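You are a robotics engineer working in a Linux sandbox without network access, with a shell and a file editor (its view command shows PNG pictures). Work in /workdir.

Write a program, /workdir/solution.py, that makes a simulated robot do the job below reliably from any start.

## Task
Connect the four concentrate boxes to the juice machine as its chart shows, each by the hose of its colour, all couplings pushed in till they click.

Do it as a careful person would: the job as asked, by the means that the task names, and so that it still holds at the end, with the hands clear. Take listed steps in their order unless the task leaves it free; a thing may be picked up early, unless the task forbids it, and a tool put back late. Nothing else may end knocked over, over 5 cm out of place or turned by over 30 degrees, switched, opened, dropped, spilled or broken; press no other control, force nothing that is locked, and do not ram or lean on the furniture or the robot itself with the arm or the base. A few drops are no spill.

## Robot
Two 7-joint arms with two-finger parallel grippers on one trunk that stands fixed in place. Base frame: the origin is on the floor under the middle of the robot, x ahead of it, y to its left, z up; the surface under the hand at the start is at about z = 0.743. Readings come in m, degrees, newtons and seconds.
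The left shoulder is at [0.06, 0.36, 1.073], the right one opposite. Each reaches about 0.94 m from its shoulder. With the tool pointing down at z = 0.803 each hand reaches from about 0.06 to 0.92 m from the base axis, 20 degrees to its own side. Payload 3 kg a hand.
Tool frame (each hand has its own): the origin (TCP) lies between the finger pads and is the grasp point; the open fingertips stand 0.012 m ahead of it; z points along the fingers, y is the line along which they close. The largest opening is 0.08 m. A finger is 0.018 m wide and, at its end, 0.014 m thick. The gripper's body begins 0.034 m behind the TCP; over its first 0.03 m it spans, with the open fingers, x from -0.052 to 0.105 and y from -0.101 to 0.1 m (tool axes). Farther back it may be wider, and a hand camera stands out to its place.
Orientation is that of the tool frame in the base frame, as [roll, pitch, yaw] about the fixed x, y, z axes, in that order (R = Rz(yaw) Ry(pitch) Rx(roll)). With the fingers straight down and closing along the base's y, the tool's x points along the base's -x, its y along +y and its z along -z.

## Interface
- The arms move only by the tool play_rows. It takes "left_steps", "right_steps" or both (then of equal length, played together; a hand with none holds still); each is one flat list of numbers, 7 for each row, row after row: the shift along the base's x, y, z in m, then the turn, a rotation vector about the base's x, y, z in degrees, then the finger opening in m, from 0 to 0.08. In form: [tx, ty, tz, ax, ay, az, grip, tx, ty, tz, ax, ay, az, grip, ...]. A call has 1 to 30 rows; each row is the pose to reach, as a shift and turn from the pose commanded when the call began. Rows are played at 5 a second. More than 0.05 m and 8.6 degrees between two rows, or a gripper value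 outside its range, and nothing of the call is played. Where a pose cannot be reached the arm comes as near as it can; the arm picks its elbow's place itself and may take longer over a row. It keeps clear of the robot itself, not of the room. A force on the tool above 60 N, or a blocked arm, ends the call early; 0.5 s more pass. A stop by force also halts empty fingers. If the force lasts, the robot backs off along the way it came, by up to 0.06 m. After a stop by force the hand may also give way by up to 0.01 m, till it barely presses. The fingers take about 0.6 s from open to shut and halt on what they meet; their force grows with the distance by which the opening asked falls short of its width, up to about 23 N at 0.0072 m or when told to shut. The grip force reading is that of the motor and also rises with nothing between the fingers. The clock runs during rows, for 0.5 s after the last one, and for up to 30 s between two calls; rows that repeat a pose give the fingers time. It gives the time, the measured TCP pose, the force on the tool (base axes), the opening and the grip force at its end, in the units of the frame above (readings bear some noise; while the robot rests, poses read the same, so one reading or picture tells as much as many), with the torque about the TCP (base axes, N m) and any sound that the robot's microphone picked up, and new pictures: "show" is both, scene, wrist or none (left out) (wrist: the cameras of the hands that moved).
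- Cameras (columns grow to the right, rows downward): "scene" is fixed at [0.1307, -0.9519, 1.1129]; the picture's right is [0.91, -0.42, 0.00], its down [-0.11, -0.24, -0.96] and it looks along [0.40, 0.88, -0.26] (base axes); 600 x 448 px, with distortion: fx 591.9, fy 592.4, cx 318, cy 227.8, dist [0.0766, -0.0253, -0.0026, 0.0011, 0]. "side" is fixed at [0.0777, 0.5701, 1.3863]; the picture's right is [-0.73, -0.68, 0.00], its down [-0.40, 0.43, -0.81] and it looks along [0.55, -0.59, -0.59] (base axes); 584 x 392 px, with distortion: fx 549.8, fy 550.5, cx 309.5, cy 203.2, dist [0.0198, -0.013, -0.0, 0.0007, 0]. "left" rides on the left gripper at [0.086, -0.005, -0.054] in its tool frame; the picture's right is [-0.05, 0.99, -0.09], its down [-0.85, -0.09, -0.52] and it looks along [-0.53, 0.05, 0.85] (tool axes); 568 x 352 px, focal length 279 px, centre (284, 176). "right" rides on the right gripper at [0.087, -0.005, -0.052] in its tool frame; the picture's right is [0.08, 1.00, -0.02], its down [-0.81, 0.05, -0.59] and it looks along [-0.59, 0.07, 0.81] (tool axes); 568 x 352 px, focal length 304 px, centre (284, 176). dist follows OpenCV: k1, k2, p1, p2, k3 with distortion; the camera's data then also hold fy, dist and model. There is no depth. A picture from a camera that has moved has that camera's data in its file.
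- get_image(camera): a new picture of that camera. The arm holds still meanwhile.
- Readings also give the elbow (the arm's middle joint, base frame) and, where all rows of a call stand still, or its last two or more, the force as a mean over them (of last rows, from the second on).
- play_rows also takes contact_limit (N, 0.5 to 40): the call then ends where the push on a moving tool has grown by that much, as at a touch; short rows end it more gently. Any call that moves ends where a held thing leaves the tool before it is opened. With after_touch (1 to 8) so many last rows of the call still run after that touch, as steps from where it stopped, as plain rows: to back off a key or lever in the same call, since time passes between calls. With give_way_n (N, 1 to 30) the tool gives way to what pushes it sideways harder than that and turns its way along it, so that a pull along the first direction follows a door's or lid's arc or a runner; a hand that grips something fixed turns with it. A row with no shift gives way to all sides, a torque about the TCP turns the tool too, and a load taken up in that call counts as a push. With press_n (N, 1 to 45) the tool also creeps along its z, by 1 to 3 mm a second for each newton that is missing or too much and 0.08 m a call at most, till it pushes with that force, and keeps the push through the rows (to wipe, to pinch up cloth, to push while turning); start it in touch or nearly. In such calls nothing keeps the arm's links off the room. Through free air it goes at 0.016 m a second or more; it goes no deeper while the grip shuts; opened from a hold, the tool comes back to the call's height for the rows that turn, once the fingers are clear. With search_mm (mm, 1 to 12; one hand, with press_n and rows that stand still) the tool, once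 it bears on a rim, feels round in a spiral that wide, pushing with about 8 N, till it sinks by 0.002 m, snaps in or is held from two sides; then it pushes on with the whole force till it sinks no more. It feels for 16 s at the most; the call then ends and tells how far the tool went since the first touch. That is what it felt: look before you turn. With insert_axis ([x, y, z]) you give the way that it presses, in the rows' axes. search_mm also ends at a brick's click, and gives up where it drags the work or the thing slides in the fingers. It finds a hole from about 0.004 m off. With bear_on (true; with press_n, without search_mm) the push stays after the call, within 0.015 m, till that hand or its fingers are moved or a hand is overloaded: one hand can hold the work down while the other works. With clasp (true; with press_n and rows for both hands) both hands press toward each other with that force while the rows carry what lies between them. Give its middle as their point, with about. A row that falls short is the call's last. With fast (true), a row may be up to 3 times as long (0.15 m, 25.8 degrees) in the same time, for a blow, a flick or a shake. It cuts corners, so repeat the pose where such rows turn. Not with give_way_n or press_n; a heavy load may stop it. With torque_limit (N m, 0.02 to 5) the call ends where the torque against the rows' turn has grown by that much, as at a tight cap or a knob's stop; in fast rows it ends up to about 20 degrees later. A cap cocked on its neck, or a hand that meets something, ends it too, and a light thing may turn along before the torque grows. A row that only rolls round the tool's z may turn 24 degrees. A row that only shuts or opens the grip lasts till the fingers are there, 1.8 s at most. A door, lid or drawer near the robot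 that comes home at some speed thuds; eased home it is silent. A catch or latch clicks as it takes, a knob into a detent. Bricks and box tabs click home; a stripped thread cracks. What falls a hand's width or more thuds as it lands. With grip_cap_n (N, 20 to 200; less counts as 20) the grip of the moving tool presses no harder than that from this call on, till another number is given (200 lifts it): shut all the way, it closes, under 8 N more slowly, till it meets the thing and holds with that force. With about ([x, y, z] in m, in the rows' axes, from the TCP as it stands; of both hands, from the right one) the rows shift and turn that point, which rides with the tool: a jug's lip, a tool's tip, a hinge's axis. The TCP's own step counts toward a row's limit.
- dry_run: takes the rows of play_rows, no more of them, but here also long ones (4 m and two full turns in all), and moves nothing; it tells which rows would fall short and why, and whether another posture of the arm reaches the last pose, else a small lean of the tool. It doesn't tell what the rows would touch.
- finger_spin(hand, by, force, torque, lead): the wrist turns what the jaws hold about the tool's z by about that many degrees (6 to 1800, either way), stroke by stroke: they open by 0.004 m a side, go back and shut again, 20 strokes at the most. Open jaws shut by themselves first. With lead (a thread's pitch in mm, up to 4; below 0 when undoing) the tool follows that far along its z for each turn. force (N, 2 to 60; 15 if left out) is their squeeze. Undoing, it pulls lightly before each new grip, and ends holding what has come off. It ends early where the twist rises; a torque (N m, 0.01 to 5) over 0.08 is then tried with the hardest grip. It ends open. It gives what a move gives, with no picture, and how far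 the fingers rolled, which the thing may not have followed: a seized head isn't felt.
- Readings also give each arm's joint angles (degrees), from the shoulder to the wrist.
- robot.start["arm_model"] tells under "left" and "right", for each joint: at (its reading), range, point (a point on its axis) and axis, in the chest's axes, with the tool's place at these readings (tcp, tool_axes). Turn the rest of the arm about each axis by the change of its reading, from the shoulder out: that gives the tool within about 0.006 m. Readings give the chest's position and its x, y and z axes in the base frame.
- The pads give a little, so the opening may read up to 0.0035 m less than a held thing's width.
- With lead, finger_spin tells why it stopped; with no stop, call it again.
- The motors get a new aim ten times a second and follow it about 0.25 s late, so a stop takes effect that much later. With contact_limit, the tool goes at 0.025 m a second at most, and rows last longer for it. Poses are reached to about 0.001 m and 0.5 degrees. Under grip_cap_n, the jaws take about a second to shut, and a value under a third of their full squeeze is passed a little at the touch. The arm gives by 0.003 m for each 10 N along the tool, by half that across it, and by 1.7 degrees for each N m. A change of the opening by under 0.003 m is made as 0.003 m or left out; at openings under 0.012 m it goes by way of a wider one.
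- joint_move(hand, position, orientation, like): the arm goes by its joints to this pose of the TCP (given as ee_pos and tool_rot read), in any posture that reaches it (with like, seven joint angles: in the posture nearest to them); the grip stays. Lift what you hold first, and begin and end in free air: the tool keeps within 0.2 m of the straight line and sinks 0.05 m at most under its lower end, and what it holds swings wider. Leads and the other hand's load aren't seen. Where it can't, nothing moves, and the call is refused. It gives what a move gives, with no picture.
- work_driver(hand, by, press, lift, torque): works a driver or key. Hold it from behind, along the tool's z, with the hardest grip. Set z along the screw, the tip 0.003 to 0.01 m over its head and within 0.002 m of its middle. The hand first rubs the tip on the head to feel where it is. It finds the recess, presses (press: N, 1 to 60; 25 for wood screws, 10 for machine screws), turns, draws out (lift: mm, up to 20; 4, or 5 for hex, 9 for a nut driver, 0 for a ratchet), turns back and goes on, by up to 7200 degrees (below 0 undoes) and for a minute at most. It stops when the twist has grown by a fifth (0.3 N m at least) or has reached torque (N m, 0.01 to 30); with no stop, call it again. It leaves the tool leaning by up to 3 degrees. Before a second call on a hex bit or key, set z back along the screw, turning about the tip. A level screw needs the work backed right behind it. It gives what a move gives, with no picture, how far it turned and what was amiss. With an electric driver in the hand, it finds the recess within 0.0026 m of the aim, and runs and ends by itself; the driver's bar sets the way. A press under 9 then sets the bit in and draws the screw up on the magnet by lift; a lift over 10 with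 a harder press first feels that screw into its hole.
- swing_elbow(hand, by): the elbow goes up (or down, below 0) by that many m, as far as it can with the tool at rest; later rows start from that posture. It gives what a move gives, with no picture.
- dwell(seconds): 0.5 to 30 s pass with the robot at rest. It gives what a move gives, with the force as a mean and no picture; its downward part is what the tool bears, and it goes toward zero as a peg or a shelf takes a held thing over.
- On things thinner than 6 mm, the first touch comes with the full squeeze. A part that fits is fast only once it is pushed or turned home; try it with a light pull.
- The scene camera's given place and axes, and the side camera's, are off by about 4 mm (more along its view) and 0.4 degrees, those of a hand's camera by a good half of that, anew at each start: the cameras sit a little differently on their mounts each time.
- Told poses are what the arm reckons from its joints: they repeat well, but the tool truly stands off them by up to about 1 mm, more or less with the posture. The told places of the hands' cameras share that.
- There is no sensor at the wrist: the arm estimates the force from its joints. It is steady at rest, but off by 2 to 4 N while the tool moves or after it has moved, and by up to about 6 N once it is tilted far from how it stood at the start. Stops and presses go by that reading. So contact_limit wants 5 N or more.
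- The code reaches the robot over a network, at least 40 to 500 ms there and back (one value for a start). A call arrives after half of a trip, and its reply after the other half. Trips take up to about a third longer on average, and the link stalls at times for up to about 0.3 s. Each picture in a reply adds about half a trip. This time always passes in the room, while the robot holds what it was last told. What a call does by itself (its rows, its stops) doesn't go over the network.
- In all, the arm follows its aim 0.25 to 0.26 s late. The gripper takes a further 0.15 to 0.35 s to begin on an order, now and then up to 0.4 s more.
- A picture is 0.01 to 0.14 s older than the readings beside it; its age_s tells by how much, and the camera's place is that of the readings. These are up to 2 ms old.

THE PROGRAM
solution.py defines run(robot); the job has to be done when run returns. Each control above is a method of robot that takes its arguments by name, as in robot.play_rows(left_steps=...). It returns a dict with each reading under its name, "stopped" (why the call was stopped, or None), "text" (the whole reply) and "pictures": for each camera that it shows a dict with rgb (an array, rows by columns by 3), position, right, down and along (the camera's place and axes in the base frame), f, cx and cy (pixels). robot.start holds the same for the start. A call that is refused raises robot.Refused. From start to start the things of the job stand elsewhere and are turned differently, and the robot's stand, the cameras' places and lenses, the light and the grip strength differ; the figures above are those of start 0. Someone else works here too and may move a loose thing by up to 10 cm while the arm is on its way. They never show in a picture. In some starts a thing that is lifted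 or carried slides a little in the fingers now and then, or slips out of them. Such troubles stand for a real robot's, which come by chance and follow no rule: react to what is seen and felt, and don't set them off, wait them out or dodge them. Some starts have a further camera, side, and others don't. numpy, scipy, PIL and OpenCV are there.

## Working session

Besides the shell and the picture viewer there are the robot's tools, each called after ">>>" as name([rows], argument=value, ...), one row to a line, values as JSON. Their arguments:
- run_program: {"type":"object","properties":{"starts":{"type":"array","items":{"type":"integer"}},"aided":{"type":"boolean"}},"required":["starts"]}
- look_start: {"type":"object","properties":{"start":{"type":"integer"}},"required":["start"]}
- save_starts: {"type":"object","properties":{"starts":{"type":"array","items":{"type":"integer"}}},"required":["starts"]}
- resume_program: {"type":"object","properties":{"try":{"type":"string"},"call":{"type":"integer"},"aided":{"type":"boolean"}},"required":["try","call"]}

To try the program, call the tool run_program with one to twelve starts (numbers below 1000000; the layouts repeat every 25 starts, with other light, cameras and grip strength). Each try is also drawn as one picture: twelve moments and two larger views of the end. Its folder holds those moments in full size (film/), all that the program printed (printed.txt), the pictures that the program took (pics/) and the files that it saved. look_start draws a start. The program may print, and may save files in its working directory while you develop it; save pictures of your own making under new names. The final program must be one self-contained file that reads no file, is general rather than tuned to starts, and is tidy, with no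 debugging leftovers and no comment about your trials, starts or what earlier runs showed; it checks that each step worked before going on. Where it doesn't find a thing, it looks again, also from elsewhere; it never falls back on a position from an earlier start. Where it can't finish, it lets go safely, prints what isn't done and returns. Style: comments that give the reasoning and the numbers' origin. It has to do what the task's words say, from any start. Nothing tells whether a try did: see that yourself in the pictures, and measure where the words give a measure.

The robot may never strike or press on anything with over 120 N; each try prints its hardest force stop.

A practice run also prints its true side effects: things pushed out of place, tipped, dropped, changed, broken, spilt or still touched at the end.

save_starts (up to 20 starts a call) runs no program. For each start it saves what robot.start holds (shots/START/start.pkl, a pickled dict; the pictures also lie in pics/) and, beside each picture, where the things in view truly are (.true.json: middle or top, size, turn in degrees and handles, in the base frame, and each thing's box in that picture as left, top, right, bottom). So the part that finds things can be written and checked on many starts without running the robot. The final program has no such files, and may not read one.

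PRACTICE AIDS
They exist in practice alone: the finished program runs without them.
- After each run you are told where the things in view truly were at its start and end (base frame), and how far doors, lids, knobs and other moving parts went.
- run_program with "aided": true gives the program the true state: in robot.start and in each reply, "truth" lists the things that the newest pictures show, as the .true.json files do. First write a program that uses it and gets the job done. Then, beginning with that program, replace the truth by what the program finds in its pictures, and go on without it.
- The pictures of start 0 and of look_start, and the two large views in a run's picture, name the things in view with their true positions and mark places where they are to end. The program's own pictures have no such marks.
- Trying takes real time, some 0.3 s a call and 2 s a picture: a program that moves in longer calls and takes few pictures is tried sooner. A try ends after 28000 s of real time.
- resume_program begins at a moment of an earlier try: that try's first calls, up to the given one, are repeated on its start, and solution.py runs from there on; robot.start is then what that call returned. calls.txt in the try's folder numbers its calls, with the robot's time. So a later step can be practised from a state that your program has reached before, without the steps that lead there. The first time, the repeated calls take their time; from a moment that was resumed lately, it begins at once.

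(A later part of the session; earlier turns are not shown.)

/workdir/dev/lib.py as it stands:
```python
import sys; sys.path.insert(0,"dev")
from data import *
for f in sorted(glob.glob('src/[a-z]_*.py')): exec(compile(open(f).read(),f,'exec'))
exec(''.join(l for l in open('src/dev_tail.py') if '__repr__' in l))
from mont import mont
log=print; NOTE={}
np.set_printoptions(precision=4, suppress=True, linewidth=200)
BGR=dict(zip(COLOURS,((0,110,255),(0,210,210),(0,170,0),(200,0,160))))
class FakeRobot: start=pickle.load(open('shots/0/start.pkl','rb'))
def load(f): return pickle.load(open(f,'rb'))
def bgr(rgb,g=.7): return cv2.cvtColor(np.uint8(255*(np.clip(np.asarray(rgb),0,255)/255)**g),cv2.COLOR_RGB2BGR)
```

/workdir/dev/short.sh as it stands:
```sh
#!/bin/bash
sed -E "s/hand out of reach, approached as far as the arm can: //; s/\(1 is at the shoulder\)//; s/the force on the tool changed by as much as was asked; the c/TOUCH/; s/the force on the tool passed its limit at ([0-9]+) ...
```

View /workdir/view/a.png

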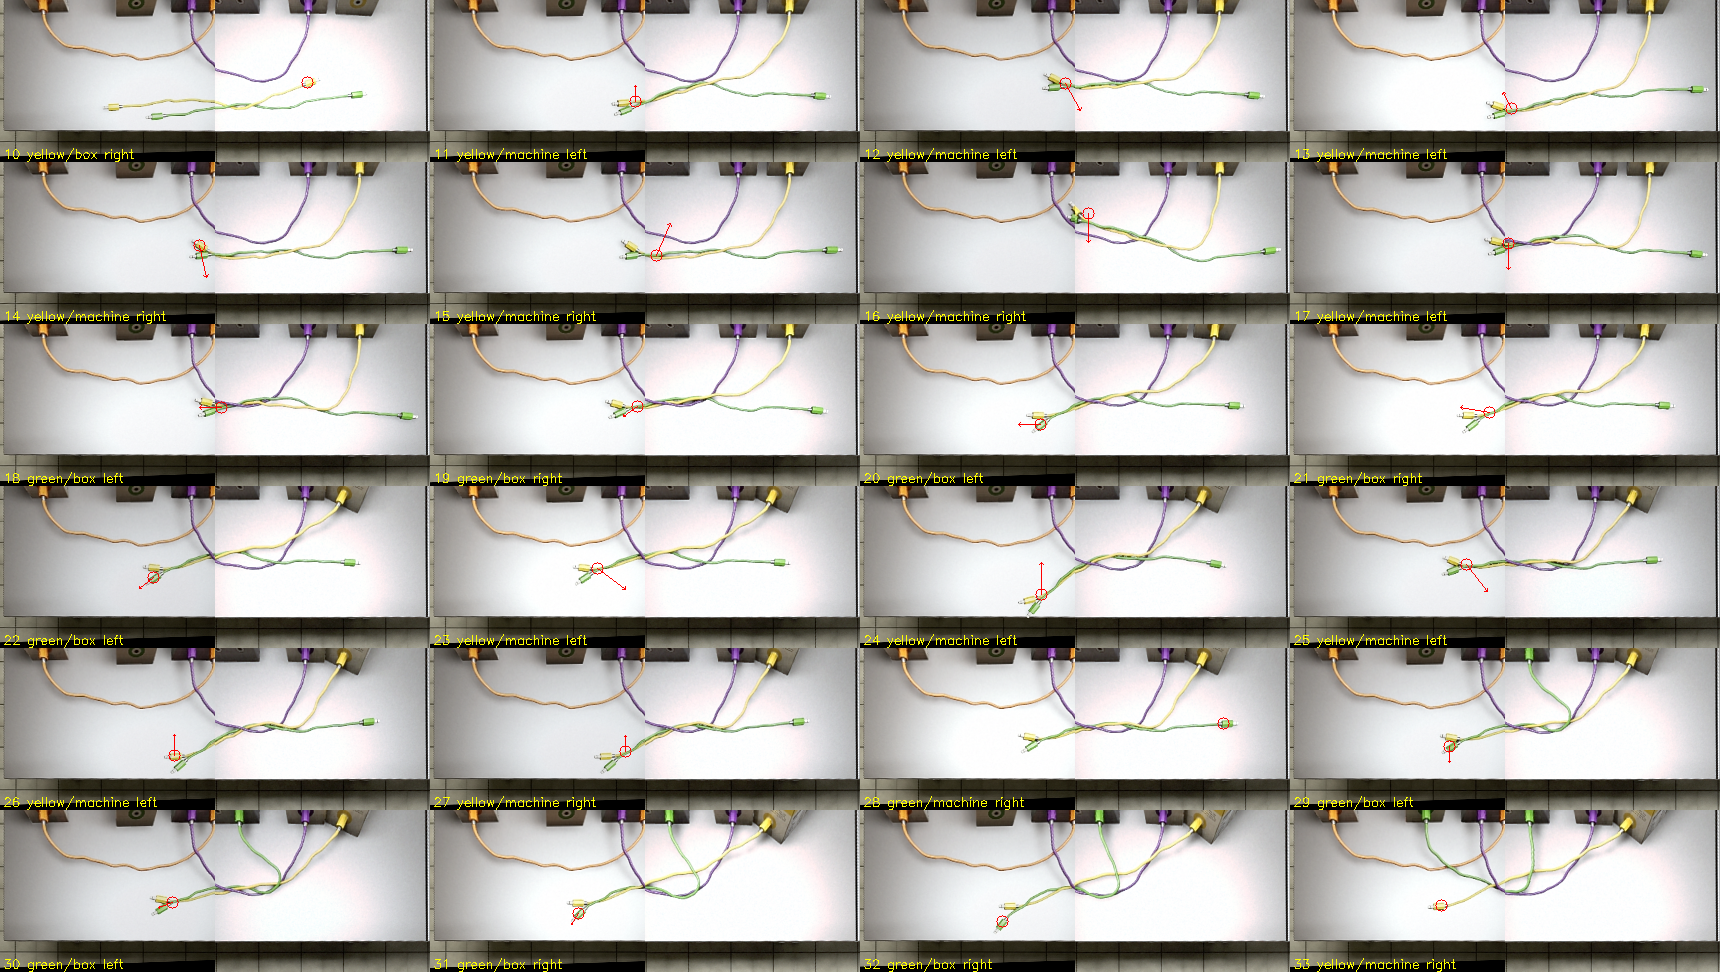

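```bash
cd /workdir && python dev/top.py 046_start704 0 19 4
```

```text
(no output)
```

View /workdir/view/a.png

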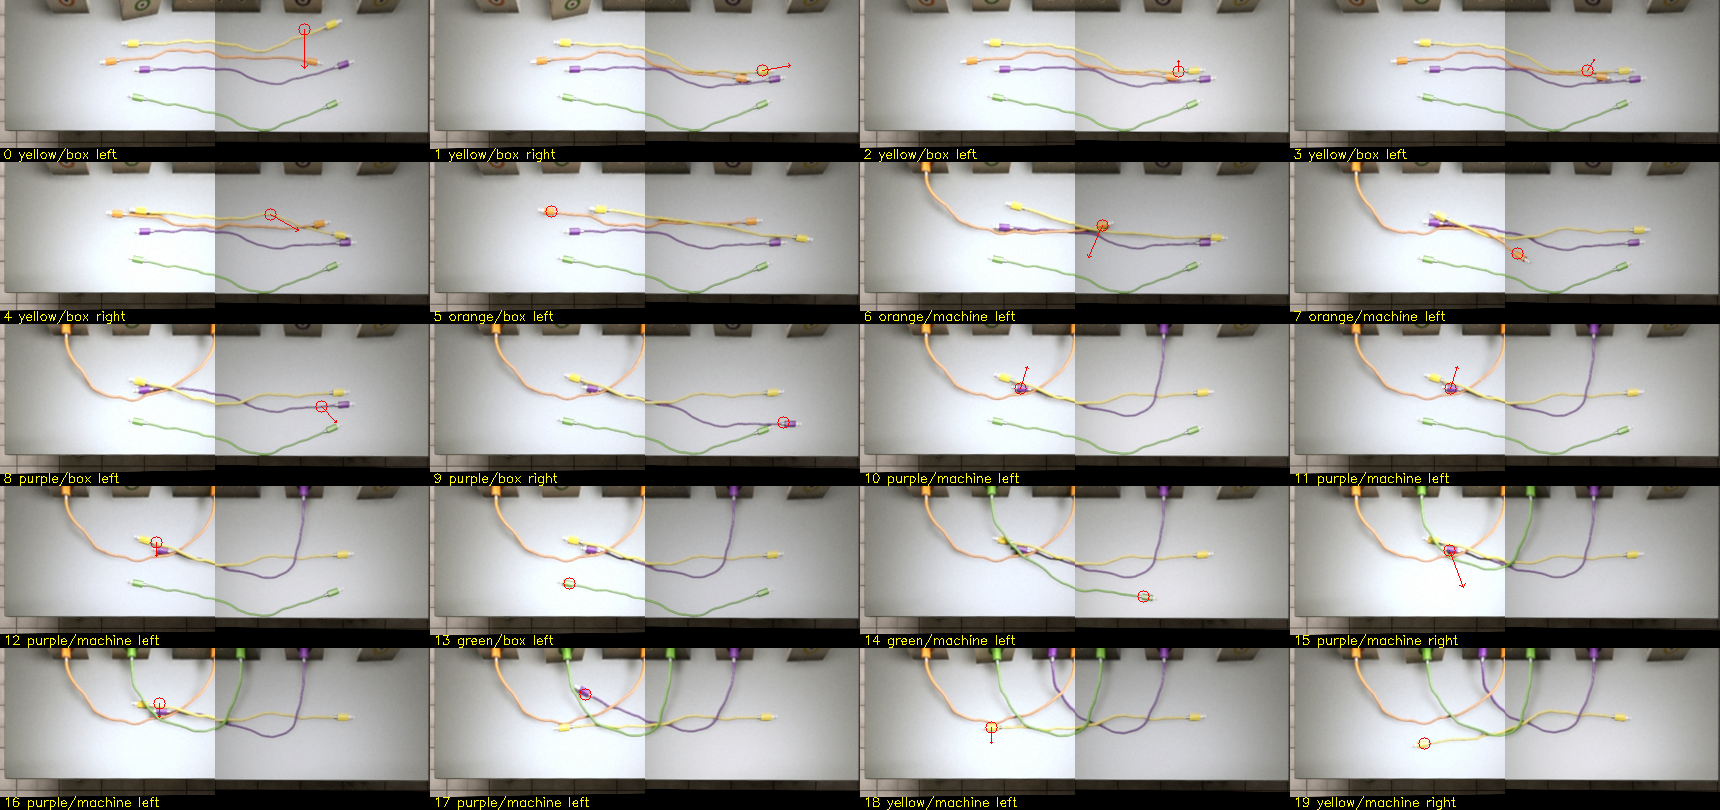

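```bash
cd /workdir && for d in runs/046*; do grep -h -B5 "^take failed" $d/log.txt | grep -B2 "^take failed" | grep "^  c" | sed -E "s/^/${d: -3}/; s/ t[0-9]+\.[0-9] / /; s/([ [-])0\./\1./g" | dev/short.sh 150; done; grep -h "^closer.*\[\]" -B6 runs/046_start704/log.txt | grep "NEXT\|couplings p"
```

```text
701 c567 r [-.1649 -.1684 .0401] 15 12 -0 F [-1.8,-1.4,1.1] g .0 J 3 -34 1 29 {cl11} 
701 c568 r [-.1631 -.168 .0211] 15 12 -0 F [1.5,-2.0,3.9] g .0 J 0 -35 -1 30 {cl7} TOUCH 
701 c606 l [-.1765 -.0532 .0379] -104 5 0 F [-.4,-1.6,4.1] g .0338 J 3 2 39 -66 {cl11} 
701 c607 l [-.1748 -.0536 .023 ] -104 5 1 F [1.7,-.7,4.9] g .0342 J 3 2 36 -66 {cl7} TOUCH 
704 c64 r [-.1672 -.3293 .0258] 93 5 0 F [2.0,.4,.5] g .0345 J -7 26 19 -107 {cl7} TOUCH 
704 c65 r [-.1658 -.3293 .0314] 93 5 -0 F [.8,.2,12.8] g .0 J -7 26 19 -106 
704 c86 l [-.1686 -.2929 .0385] -90 5 0 F [-.4,.5,.0] g .0335 J 10 -8 40 -30 {cl11} 
704 c87 l [-.1684 -.2938 .0262] -90 5 0 F [.1,.5,1.5] g .0335 J 10 -8 39 -30 {cl7} TOUCH 
704 c242 l [-.1271 .1616 .0396] -0 12 -0 F [-.5,.0,.5] g .0 J -6 -34 0 49 {cl11} 
704 c243 l [-.1269 .1605 .0203] -0 12 0 F [.4,1.0,3.2] g .0 J -11 -35 -2 50 {cl7} TOUCH 
713 c97 l [-.1493 .3888 .0401] 84 30 0 F [1.1,-1.0,.3] g .0342 J -26 -19 40 118 {cl11} 
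713 c98 l [-.1476 .389 .0197] 84 29 -0 F [1.5,.4,2.1] g .0342 J -36 -1 36 108 {cl7} TOUCH 
713 c169 r [-.2084 -.2983 .0404] -82 30 -0 F [-.1,1.5,.5] g .042 J -28 -37 24 118 {cl11} 
713 c170 r [-.2077 -.2975 .0195] -82 30 -0 F [-.9,1.6,1.0] g .042 J -38 -21 18 108 {cl7} TOUCH 
713 c323 r [-.2039 .0411 .0199] 17 5 -0 F [-1.4,-1.1,1.7] g .0591 J 9 -16 22 21 {cl7} 
713 c324 r [-.2039 .041 .02 ] 17 5 -0 F [-1.4,-1.1,1.6] g .0309 J 9 -16 22 21 
713 c364 l [-.1965 -.0114 .0384] -96 5 -0 F [-.2,.8,-.6] g .0336 J -2 8 44 -59 {cl11} 
713 c365 l [-.1965 -.012 .0254] -96 5 -0 F [.0,-.3,2.6] g .0336 J -2 8 44 -59 {cl7} TOUCH 
713 c406 l [-.252 .0949 .0128] -11 5 0 F [.1,.3,-.3] g .0588 J -6 3 24 27 {cl7} 
713 c407 l [-.2521 .0949 .0127] -11 5 0 F [.0,-.1,-.6] g .0318 J -5 2 24 27 
713 c436 l [-.2268 .1698 .013 ] -17 5 0 F [.7,.1,.1] g .0588 J -3 1 21 15 {cl7} 
713 c437 l [-.2268 .1698 .0131] -17 5 0 F [.7,.0,.2] g .0318 J -3 1 21 15 
713 c492 l [-.2717 .1117 .02 ] -127 5 -0 F [.7,1.0,-.3] g .0591 J 0 10 29 -97 {cl7} 
713 c493 l [-.2717 .1118 .02 ] -127 5 -0 F [.6,1.0,-.5] g .0312 J 0 10 29 -97 
713 c542 l [-.2467 .1513 .0133] -20 5 0 F [.3,.8,-1.0] g .0591 J 0 -4 20 18 {cl7} 
713 c543 l [-.2467 .1514 .0133] -20 5 0 F [.3,.9,-1.0] g .0315 J 0 -4 20 18 
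715 c260 l [-.1119 .2725 .0278] 58 30 -1 F [-.8,-1.4,4.5] g .0464 J -29 -24 24 105 {cl7} TOUCH 
715 c261 l [-.1109 .2723 .0329] 58 30 -0 F [3.3,2.0,15.2] g .0 J -30 -24 25 105 
NEXT purple/machine left (-0.150 0.150 0.0202 h-90 t5) -> (-0.090 0.130 0.0202 h-9 t5)
NEXT purple/machine left (-0.150 0.150 0.0202 h-90 t5) -> (-0.090 0.130 0.0202 h-9 t5)
```

```bash
cd /workdir && grep -h "^plan\|^boxes" runs/046_start715/log.txt | sed -E 's/([ [-])0\./\1./g' | cut -c1-150 | head -24; dev/seg.sh 046_start713 6 23 150; sed -n '/^def do_push/,$p' src/e_bench.py | sed -n '14,30p'
```

```text
boxes .91 h79 .066 .392 11 | .92 h132 .067 .247 17 | .93 h326 .048 -.221 9 | .93 h102 .060 -.448 -25
plan orange z8* n11 > .078 .407 1 ; green z17 n14 > .081 .269 2
plan yellow z8* n20 > .080 -.486 -1 ; purple z8* n9 > .065 -.214 3 ; purple z17 n5 > .064 -.211 1
boxes .90 h80 .079 .399 3 | .92 h132 .066 .247 17 | .94 h326 .048 -.221 10 | .92 h101 .072 -.462 -10
plan green z17 n14 > .080 .270 2
plan purple z8* n9 > .065 -.214 4 ; purple z17 n6 > .062 -.209 1
boxes .91 h79 .080 .399 3 | .92 h131 .081 .272 2 | .93 h326 .053 -.217 5 | .91 h101 .072 -.462 -10
plan purple z8* n7 > .063 -.213 1
boxes .91 h79 .080 .399 3 | .93 h131 .081 .271 1 | .94 h325 .055 -.215 4 | .92 h101 .072 -.462 -11
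plan purple z17 n6 > .055 -.209 1
boxes .91 h79 .080 .399 3 | .92 h131 .081 .272 1 | .92 h326 .055 -.215 4 | .91 h101 .072 -.462 -11
plan purple z11* n6 > .062 -.213 2
boxes .91 h79 .079 .399 3 | .92 h131 .080 .272 1 | .93 h326 .055 -.215 4 | .91 h101 .072 -.462 -10
plan purple z11* n6 > .061 -.212 2
boxes .91 h79 .080 .399 3 | .93 h131 .081 .272 1 | .94 h326 .055 -.215 4 | .91 h101 .072 -.462 -10
plan purple z17 n6 > .055 -.209 1
boxes .91 h79 .080 .399 3 | .92 h131 .081 .272 2 | .94 h326 .054 -.215 4 | .91 h101 .072 -.462 -10
plan purple z8* n7 > .066 -.217 7 ; purple z17 n7 > .061 -.211 2
boxes .91 h79 .080 .399 3 | .92 h131 .081 .272 1 | .94 h326 .058 -.216 6 | .91 h101 .072 -.462 -10
plan purple z17 n7 > .053 -.209 0 ; purple z8* n5 > .056 -.210 1
boxes .91 h79 .079 .399 3 | .92 h131 .081 .271 1 | .93 h325 .058 -.216 5 | .91 h101 .072 -.462 -10
plan purple z17 n7 > .054 -.207 0
boxes .91 h79 .080 .399 3 | .92 h131 .081 .272 1 | .93 h325 .058 -.216 4 | .91 h101 .072 -.462 -10
boxes .91 h80 .080 .400 3 | .92 h131 .081 .272 1 | .94 h325 .058 -.216 4 | .91 h101 .073 -.463 -10
 c6 p004_right
ports {'orange': np.int64(1),'yellow': np.int64(2),'green': np.int64(3),'purple': np.int64(0)}
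 c7 l [-.2607 .2749 .4748] -0 17 0 F [.1,-.2,.8] g .0801 J 8 -5 62 27 
 c7 r [-.2611 -.2659 .4739] -0 17 0 F [-1.7,.2,-.3] g .0801 J -3 0 61 -4 
 c8 p005_left
 c9 p006_right
boxes .92 h84 .069 .480 25 | .95 h131 .010 .232 1 | .95 h324 .021 -.223 -30 | .93 h103 .018 -.399 12
plan green z8* n17 > .075 .233 1 ; orange z18 n18 > .015 .436 23 ; orange z8* n23 > .076 .467 -0
plan purple z17 n27 > .078 -.272 -1 ; yellow z17 n18 > .077 -.393 -1
 c10 l [-.1488 .2155 .2499] -17 -0 -0 F [.5,-.9,1.1] g .0399 J 8 -3 58 10 
 c10 r [-.4082 -.4195 .4526] 0 0 0 F [-.7,-.1,.1] g .0801 J -15 -8 81 -21 
 c11 l [-.1088 .2045 .0797] -17 42 0 F [1.0,-.5,-.2] g .0399 J -21 -12 -19 28 {cl11} 
 c12 l [-.0819 .2048 .0817] -17 42 1 F [-14.4,1.3,4.9] g .0396 J -19 -13 -16 28 {cl39} 
 c13 l [-.0789 .2045 .0812] -17 42 0 F [.2,-1.6,.1] g .0399 J -18 -13 -17 28 {cl25} TOUCH 
 c14 l [-.0756 .2042 .0804] -17 42 -0 F [-1.9,-1.2,.5] g .0399 J -17 -14 -16 28 {cl38} OVER60 
 c15 l [-.0662 .2054 .0816] -16 42 0 F [-4.0,-.8,2.0] g .0399 J -17 -14 -14 28 {cl38} OVER60 
 c16 l [-.0637 .2049 .0823] -16 42 1 F [-4.1,-.7,1.5] g .0399 J -17 -14 -14 28 {cl35} OVER60 
 c17 l [-.0605 .2043 .0825] -17 42 1 F [.0,-2.2,-.2] g .0399 J -17 -14 -14 28 {cl36} OVER60 
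 c18 l [-.0563 .2042 .0823] -16 42 -0 F [-5.2,-.6,2.4] g .0399 J -15 -15 -13 27 {cl38} OVER60 
 c19 l [-.0537 .2032 .0826] -16 42 0 F [-3.4,-3.1,2.5] g .0396 J -15 -14 -13 27 {cl34} OVER60 
 c20 l [-.0463 .2055 .0802] -17 42 0 F [-.3,-.1,1.6] g .0399 J -14 -15 -12 27 {cl35} TOUCH 
 c21 l [-.0353 .2034 .0815] -16 42 -0 F [-2.8,-3.4,3.2] g .0399 J -12 -15 -11 26 {cl38} OVER60 
 c22 l [-.0343 .2041 .0814] -17 42 0 F [-15.9,-.3,5.1] g .0396 J -12 -16 -11 26 MISS .004 {cl35} 
 c23 l [-.0489 .2048 .0797] -17 42 -0 F [-.2,-1.9,.0] g .0399 J -13 -15 -13 26 MISS .005 
            stalls = 0 if made else stalls + 1
        first, touch, here = push.path[0], push.path[RUN_UP], arms.pose(hand)
        arms.move(hand, here.shifted(1.3 * turned(first.at - touch.at, here.heading - first.heading)), step=0.005)
    bench.withdraw(hand)


def back_boxes(bench, tried):
    """Find the boxes and push those that need it against the rail, with a new look after a push on each side."""
    while True:
        bench.locate_boxes()
        plans = []
        for side in HANDS.values():
            movable = [colour for colour, box in bench.boxes.items()
                       if box.origin[1] * side > 0 and End(colour, "box") not in bench.plugged
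                       and not is_ready(bench, colour) and sum(push.colour == colour for push in tried) < 9]
            if movable:
                plans.append(plan_pushes(bench.arms, bench.boxes, movable, bench.ports, tried))
```

```bash
cd /workdir && cat src/d_push.py
```

```text
# ------------------------------------------------------------------- planning pushes on boxes
# A box slides at 8 to 17 N and a coupling takes up to 20 N to click, so each box has to stand
# square against the rail. It is too wide to grip; the shut fingertips push it there.

# Tilt and height of the pushing tool: low, or else with the gripper's body above the boxes and
# only the fingers beside them. Any but the lowest push could tip a box over its long edge.
PUSH_STYLES = ((42, 0.08), (42, 0.11), (25, 0.178), (8, 0.172), (-34, 0.184))
# The hand is always turned off the face's normal, so that one finger touches, with its corner. That
# holds by friction up to a slant of about 30 degrees; two fingers flat on a face chatter and skid.
PUSH_SKEWS, PUSH_SLANTS = (-60, -35, -18, 18, 35, 60), (-28, -15, 0, 15, 28)
PUSH_STEP, RUN_UP = 0.005, 3  # a push starts so many steps, twice the cameras' error, off the box
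FRICTION_RADIUS = 0.095  # a box bears on its corners
LONGEST_SPAN = 0.465  # from port to socket; the hose is 0.52 m long and needs two bends


@dataclass
class Push:
    colour: str
    hand: str
    opening: float
    touch: np.ndarray
    path: list  # of tool poses, a step apart
    result: Frame
    effort: float


def slot_limits(port):
    """Between which y a box is in reach of its hose and has at least 2 cm of rail behind it."""
    outmost = RAIL_END_Y + BOX_WIDTH / 2 - 0.02
    return np.clip(PORT_Y[port] + np.array([-1, 1]) * LONGEST_SPAN, -outmost, outmost)


def dot(a, b):
    return (a * b).sum(-1)


def cross(a, b):
    return a[..., 0] * b[..., 1] - a[..., 1] * b[..., 0]


def turned(points, heading):
    return points[..., :1] * direction(heading) + points[..., 1:2] * direction(heading + 90)


def hind_corner(place, heading):
    """From a box's middle to the corner that meets the rail or a foot first, and the slack left there."""
    corners = np.array([BOX_DEPTH * direction(heading) + BOX_WIDTH * direction(heading + side) for side in (90, -90)]) / 2
    x, y, _ = np.moveaxis(place + corners, -1, 0)
    slack = np.where(np.abs(y) < FOOT_END_Y, FOOT_X, RAIL_X) - x
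    return np.where((slack[0] < slack[1])[..., None], *corners), slack.min(0)


def is_backed(place, heading, turn=2, play=0.005):
    """Whether a box stands square against the rail or a foot."""
    return (np.abs(heading) < turn) & (hind_corner(place, heading)[1] < play)


def held_back(shift, spin, corner, facing, touching):
    """What a wall that faces some way leaves of a box's motion: it holds the corner that touches it
    still, or lets it slip with a friction of 0.7 (35 degrees)."""
    lever, normal = np.cross(UP, corner) / FRICTION_RADIUS, direction(facing)
    speed = shift + np.cross(UP, corner) * spin[:, None]
    holding = lever * (dot(lever, speed) / (1 + dot(lever, lever)))[:, None] - speed
    way = direction(facing + np.clip(wrap(heading_of(holding) - facing), -35, 35))
    size = -dot(speed, normal) / (dot(way, normal) + dot(lever, normal) * dot(lever, way))
    reaction = way * (np.maximum(size, 0) * touching)[:, None]
    return shift + reaction, spin + cross(corner, reaction) / FRICTION_RADIUS ** 2


def slide(box, contacts, forces):
    """Places and headings, step by step, of a box that is pushed slowly at each of some points in
    some direction (both in its own frame), and the share of the push that still moves it. It moves
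    along the sum of the forces and turns by their torque over the square of the friction radius."""
    place, heading = np.tile(box.origin, (len(forces), 1)), np.full(len(forces), float(box.heading))
    track, outward = [(place, heading, np.ones(len(forces)))], np.copysign(90, box.origin[1])
    for _ in range(44):
        shift, arm = direction(heading + forces), turned(contacts, heading)
        spin = cross(arm, shift) / FRICTION_RADIUS ** 2
        # The inner rear corner may meet the machine's side.
        inner = (BOX_DEPTH * direction(heading) + BOX_WIDTH * direction(heading - outward)) / 2
        on_side = gap(rectangle(place + inner, 0, 0, 0, 0), [CABINET]) < 0.002
        shift, spin = held_back(shift, spin, inner, outward, on_side)
        # With the hind corner past the rail's end, that end meets the box's back, or nothing does.
        corner, slack = hind_corner(place, heading)
        past = np.maximum(0, np.abs((place + corner)[:, 1]) - RAIL_END_Y + 0.012) * np.sign(place[:, 1])
        missed = past * heading > 0
        inset = (past * ~missed)[:, None] * direction(heading + 90)
        shift, spin = held_back(shift, spin, corner - inset, 180, (slack + inset[:, 0] < 0) & ~missed)
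        ease = np.hypot(np.linalg.norm(shift, axis=1), spin * FRICTION_RADIUS)
        # A box wedges between both, and hooks behind the rail's end unless that corner comes forward.
        ease *= ~(on_side & (dot(shift + np.cross(UP, inner) * spin[:, None], direction(outward)) < -0.1))
        ease *= ~(missed & (slack < 0.007) & (shift[:, 0] - corner[:, 1] * spin > -0.3))
        scale = PUSH_STEP / np.maximum(np.linalg.norm(shift + np.cross(UP, arm) * spin[:, None], axis=1), 0.4)
        place, heading = place + shift * scale[:, None], heading + np.degrees(spin * scale)
        track.append((place, heading, ease))
    return map(np.array, zip(*track))


def work_left(colour, place, heading, others, ports):
    """About how many pushes a box still needs."""
    def slot(place, heading):  # pushed on its front, it slides to the rail and turns about its corner
        corner, slack = hind_corner(place, heading)
        return (place + corner)[..., 1] + slack * np.sin(np.radians(heading)) + cross(corner, direction(heading))

    y = slot(place, heading)
    allowed = np.clip(np.copysign(np.maximum(np.abs(y), CABINET[4] + BOX_WIDTH / 2), y), *slot_limits(ports[colour]))
    astray = np.abs(y - allowed)
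    done = is_backed(place, heading) & (astray < 0.005)
    for other in others:  # a box that still has to turn needs more room
        astray += np.maximum(0, BOX_WIDTH + np.abs(heading) / 3000 - np.abs(allowed - slot(other.origin, other.heading)))
    # Beyond 30 degrees a push on its front may no longer right it, and it takes several short pulls.
    return np.where(done, 0, 1.5 + np.abs(heading) / 30 + np.maximum(0, np.abs(heading) - 30) / 8 + astray / 0.03)


def good_pushes(arms, colour, boxes, ports, tried):
    """The most promising pushes on one box that keep box and hand clear of everything else."""
    faces, contacts, slants = [], [], []
    for face, share, slant in itertools.product((0, 90, -90, 180), (-1, -0.5, 0, 0.5, 1), PUSH_SLANTS):
        depth, width = (BOX_DEPTH, BOX_WIDTH) if face % 180 == 0 else (BOX_WIDTH, BOX_DEPTH)
        contacts.append(turned(np.array([-depth / 2, share * (width / 2 - 0.018)]), face))
        faces.append(face)
        slants.append(slant)
    faces, contacts, slants = np.array(faces), np.array(contacts), np.array(slants)
    place, heading, ease = slide(boxes[colour], contacts, faces + slants)
    others = [box for name, box in boxes.items() if name != colour]
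    obstacles = [box_outline(box.origin, box.heading) for box in others] + [CABINET]
    # Where there is no other way, a box may nudge its neighbour aside or glance off the machine.
    overlap = np.maximum.accumulate(np.maximum(0, 0.002 - gap(box_outline(place, heading), obstacles + [PORT_BLOCK])))
    # A slanted push would slip then.
    free = (ease > 0.5) & (overlap < np.where(np.abs(slants) > 20, 0.003, 0.035)) & (np.abs(heading) < 85)
    free &= (np.abs(place[..., 1]) < np.maximum(EDGE_Y - 0.065, np.abs(place[0, :, 1]) + 0.001))
    free &= place[..., 0] > np.minimum(-0.015, place[0, :, 0] - 0.015)  # the hoses lie further forward
    touch, facing = place + turned(contacts, heading), heading + faces
    # Where a wall takes part of the push, the finger has to lead by the arm's give, or it slips.
    touch += 0.012 * np.maximum.accumulate(ramp(ease, 1, 0))[..., None] * direction(facing)
    travel = PUSH_STEP * np.arange(len(place))[:, None]
    # A push across a box could tip it over unless it is low, or short and off centre, where it turns it.
    across, nudge = np.abs(np.sin(np.radians(faces + slants))), (np.abs(contacts[:, 0]) > 0.02) & (travel < 0.052)
    toil = np.maximum.accumulate(ramp(ease, 0.65, 0.5))
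    left = work_left(colour, place, heading, others, ports)
    hand = "left" if boxes[colour].origin[1] > 0 else "right"
    options = []
    for (tilt, height), skew in itertools.product(PUSH_STYLES, PUSH_SKEWS):
        aim, opening = facing + skew, 0.04 if height < OVER_BOXES else 0.004  # spread out past the lug
        at = touch - fingertip_lead(abs(tilt)) * direction(aim) + height * UP
        at += np.sign(skew) * (opening / 2 + 0.012) * direction(aim + 90)
        everything = obstacles + [box_outline(place, heading)] + [PORT_BLOCK] * (height < 0.1)
        if height < OVER_BOXES:
            clear = (hand_room(at, aim, tilt, everything) > 0.005) & (at[..., 0] < RAIL_X)
        else:
            clear = gap(rectangle(at, aim, -0.03 - tilt / 2500, 0.012, 0.02), obstacles) > 0.006
            clear &= tilt < 15 or gap(camera_outline(at, aim, tilt), everything) > 0  # leaning lowers it
        clear &= (hand_room(at, aim, tilt, [CABINET]) > 0.012) & ((height * across < 0.085) | nudge)
        possible = np.logical_and.accumulate(free & clear & (arms.access(hand, at, aim, tilt) > 0))
        effort = 0.6 + 2 * travel + (slants / 42) ** 4 + abs(skew) / 300 + 5 * height + overlap / 0.025
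        effort += toil * (1 + (slants / 15) ** 2) + 0.5 * (height > 0.1) * across
        # A box that turns less than foreseen mustn't come to lie flat on the fingers.
        effort += ramp(np.sign(skew) * (heading[0] - heading), abs(skew) - 15, abs(skew))
        effort += ramp(np.abs(place[..., 1]), RAIL_END_Y - 0.02, RAIL_END_Y + 0.04)
        for push in tried:  # if it could be made again, it has come to nothing
            effort += np.linalg.norm(touch[0] - push.touch, axis=1) < 0.012
            effort += np.linalg.norm(at[0] - push.path[RUN_UP].at, axis=1) < 0.012
        # Pushes shorter than the cameras' error might not touch at all.
        total = np.where(possible & ((travel > 0.012) | (left == 0)), left + effort, np.inf)
        options += [(total[end, k], k, end, at, aim, tilt, opening, effort[end, k])
                    for k, end in enumerate(total.argmin(0)) if np.isfinite(total[end, k])]
    pushes = {}
    for _, k, end, at, aim, tilt, opening, effort in sorted(options, key=lambda option: option[0]):
        # One push for each face and sense of turning keeps the choice varied.
        kind = (faces[k], np.round((heading[end, k] - heading[0, k]) / 15), np.round(place[end, k, 1] / 0.025))
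        if kind not in pushes and len(pushes) < 16:
            path = [Pose(at[i, k], aim[i, k], tilt) for i in range(end + 1)]
            path[:0] = [path[0].shifted(i * PUSH_STEP * direction(facing[0, k])) for i in range(-RUN_UP, 0)]
            pushes[kind] = Push(colour, hand, opening, touch[0, k], path, Frame(place[end, k], heading[end, k]), effort)
    return pushes.values()


def fingertip_lead(tilt):
    """How far the fingertips' front edge stands ahead of the TCP."""
    return 0.012 * np.sin(np.radians(tilt)) + 0.009 * np.cos(np.radians(tilt))


def plan_pushes(arms, boxes, movable, ports, tried):
    """A short series of pushes that backs the movable boxes, or gets nearest to it: a best-first search."""
    def plan(pushes, state):
        left = sum(work_left(colour, state[colour].origin, state[colour].heading,
                             [box for name, box in state.items() if name != colour], ports)
                   for colour in movable)
        return 1.2 * left + sum(push.effort for push in pushes), left, pushes, state

    def cell(state):
        return tuple(np.round([[*state[colour].origin / 0.02, state[colour].heading / 10] for colour in movable]).flat)

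    queue, visited = [plan([], boxes)], {}
    while queue and len(visited) < 80:
        queue.sort(key=lambda entry: entry[0])
        _, left, pushes, state = queue.pop(0)
        if left == 0:
            return pushes
        if cell(state) not in visited:
            visited[cell(state)] = (left + len(pushes) / 5 if pushes else np.inf, pushes)
            queue += [plan(pushes + [push], {**state, colour: push.result})
                      for colour in movable for push in good_pushes(arms, colour, state, ports, tried)]
    return min(visited.values(), key=lambda entry: entry[0])[1]
```

```bash
cd /workdir && cp -r src src_046 && sed -n '/^def paint_at/,$p' src/b_see.py | head -20; grep -n "SURE_COUPLING" src/*.py | cut -c1-160; sed -n '/^def fit_couplings/,/^def trace_hose/p' src/b_see.py
```

```text
def paint_at(views, colours, points):
    """How clearly a grid of points has one of these colours, each in the nearest view of it."""
    nearest = np.argmin([view.distance(points) for view in views], 0)
    return np.choose(nearest, [view.read(points, sum(view.layers[name] for name in colours)) for view in views])


def colour_layers(rgb):
    """For each colour, from 0 to 1, how clearly each pixel has it."""
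    hue, saturation, value = cv2.split(cv2.cvtColor(rgb, cv2.COLOR_RGB2HSV))
    vivid = ramp(saturation, 0.08, 0.33) * ramp(saturation * value, 15, 40)
    # Floor tiles and bare cardboard are faintly warm, so warm colours have to be stronger.
    warm = ramp(saturation, 0.12, 0.42) * ramp(saturation * value, 35, 65) * (hue > 10) * (hue < 75)
    # Bright light shifts orange toward yellow, so the border between them rises with it.
    yellow = ramp(hue - 8.5 * ramp(value, 120, 220), 33, 39)
    layers = (warm * (1 - yellow), warm * yellow,
              vivid * (hue >= 75) * (hue < 150), vivid * (hue > 250) * (hue < 320))
    return dict(zip(COLOURS, np.float32(layers)))


def colour_cast(view):
src/b_see.py:3:SURE_COUPLING = 0.62  # the match of a bare piece of hose stays below this
src/b_see.py:217:def fit_couplings(view, colour, middle, headings, x_reach, y_reach, step, least=SURE_COUPLING):
src/e_bench.py:152:        found = [coupling for score, coupling in distinct(fits, 0.04)[:len(ends)] if score > SURE_COUPLING]
def fit_couplings(view, colour, middle, headings, x_reach, y_reach, step, least=SURE_COUPLING):
    """Frames in a level area in which a coupling of a colour fits, with their scores. A
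    coupling's frame lies in the middle of its hexagon and heads for the nipple."""
    span = steps(-0.042, 0.042, step)
    xs, ys = steps(-x_reach, x_reach, step), steps(-y_reach, y_reach, step)
    image = view.read(middle + grid(padded(xs, span), padded(ys, span), 0), view.layers[colour])
    scores = []
    for heading in headings:
        X, Y, _ = np.moveaxis(Frame(np.zeros(3), heading).local(grid(span, span, 0)), -1, 0)
        hexagon = ramp(HEX_LENGTH / 2 - np.abs(X), -step, step) * ramp(0.0102 - np.abs(Y), -step, step)
        # Behind the hexagon come 10 mm of bare ferrule, then the hose; the nipple is white.
        hose = (X < -0.025) * ramp(HOSE_WIDTH / 2 - np.abs(Y), -0.002, 0.002)
        near = (X > -0.04) & (X < 0.034) & (np.abs(Y) < np.where(np.abs(X) < 0.024, 0.017, 0.008))
        near &= (np.abs(X) > 0.015) | (np.abs(Y) > 0.004)  # the upper flat may glare white
        scores.append(match(image, hexagon + hose, near) * ramp(cover(image, hexagon * near), 0.1, 0.3))
    best, which = np.max(scores, 0), np.argmax(scores, 0)
    for i, j in peaks(best, 0.03 / step, least):
        yield best[i, j], Frame(middle + [xs[i], ys[j], 0], headings[which[i, j]])


def find_socket(view, guess):
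    """The socket near a guess, a pale ring of 23 mm round a dark hole, or None."""
    step = 0.0005
    span, ys, zs = (steps(-reach, reach, step) for reach in (0.014, 0.02, 0.012))
    radius = np.hypot(*np.meshgrid(span, span))
    ring = ramp(radius, 0.004, 0.006) * ramp(radius, 0.0125, 0.0105)
    face = view.read(guess.world(grid(0, padded(ys, span), padded(zs, span))), view.rgb.min(2))
    score = match(face, ring, radius < 0.014)
    log('socket %.2f' % score.max(), [(round(ys[i], 4), round(zs[j], 4)) for i, j in np.argwhere(score == score.max())])  #dev
    return best_of((score[i, j], Frame(guess.world([0, ys[i], 0]), guess.heading))
                   for i, j in peaks(score, len(ys), 0.55))


def filling(views, colour, hole):
    """How clearly a coupling of a colour stands out of a hole. Only the rear of its hexagon
    counts, since a socket has a halo of the same colour."""
    rear = hole.world(grid(steps(-0.028, -0.02, 0.002), steps(-0.024, 0.024, 0.002), 0))
    return cover(paint_at(views, [colour], rear), np.ones((5, 7))).max()


def trace_hose(views, colour, coupling):
```

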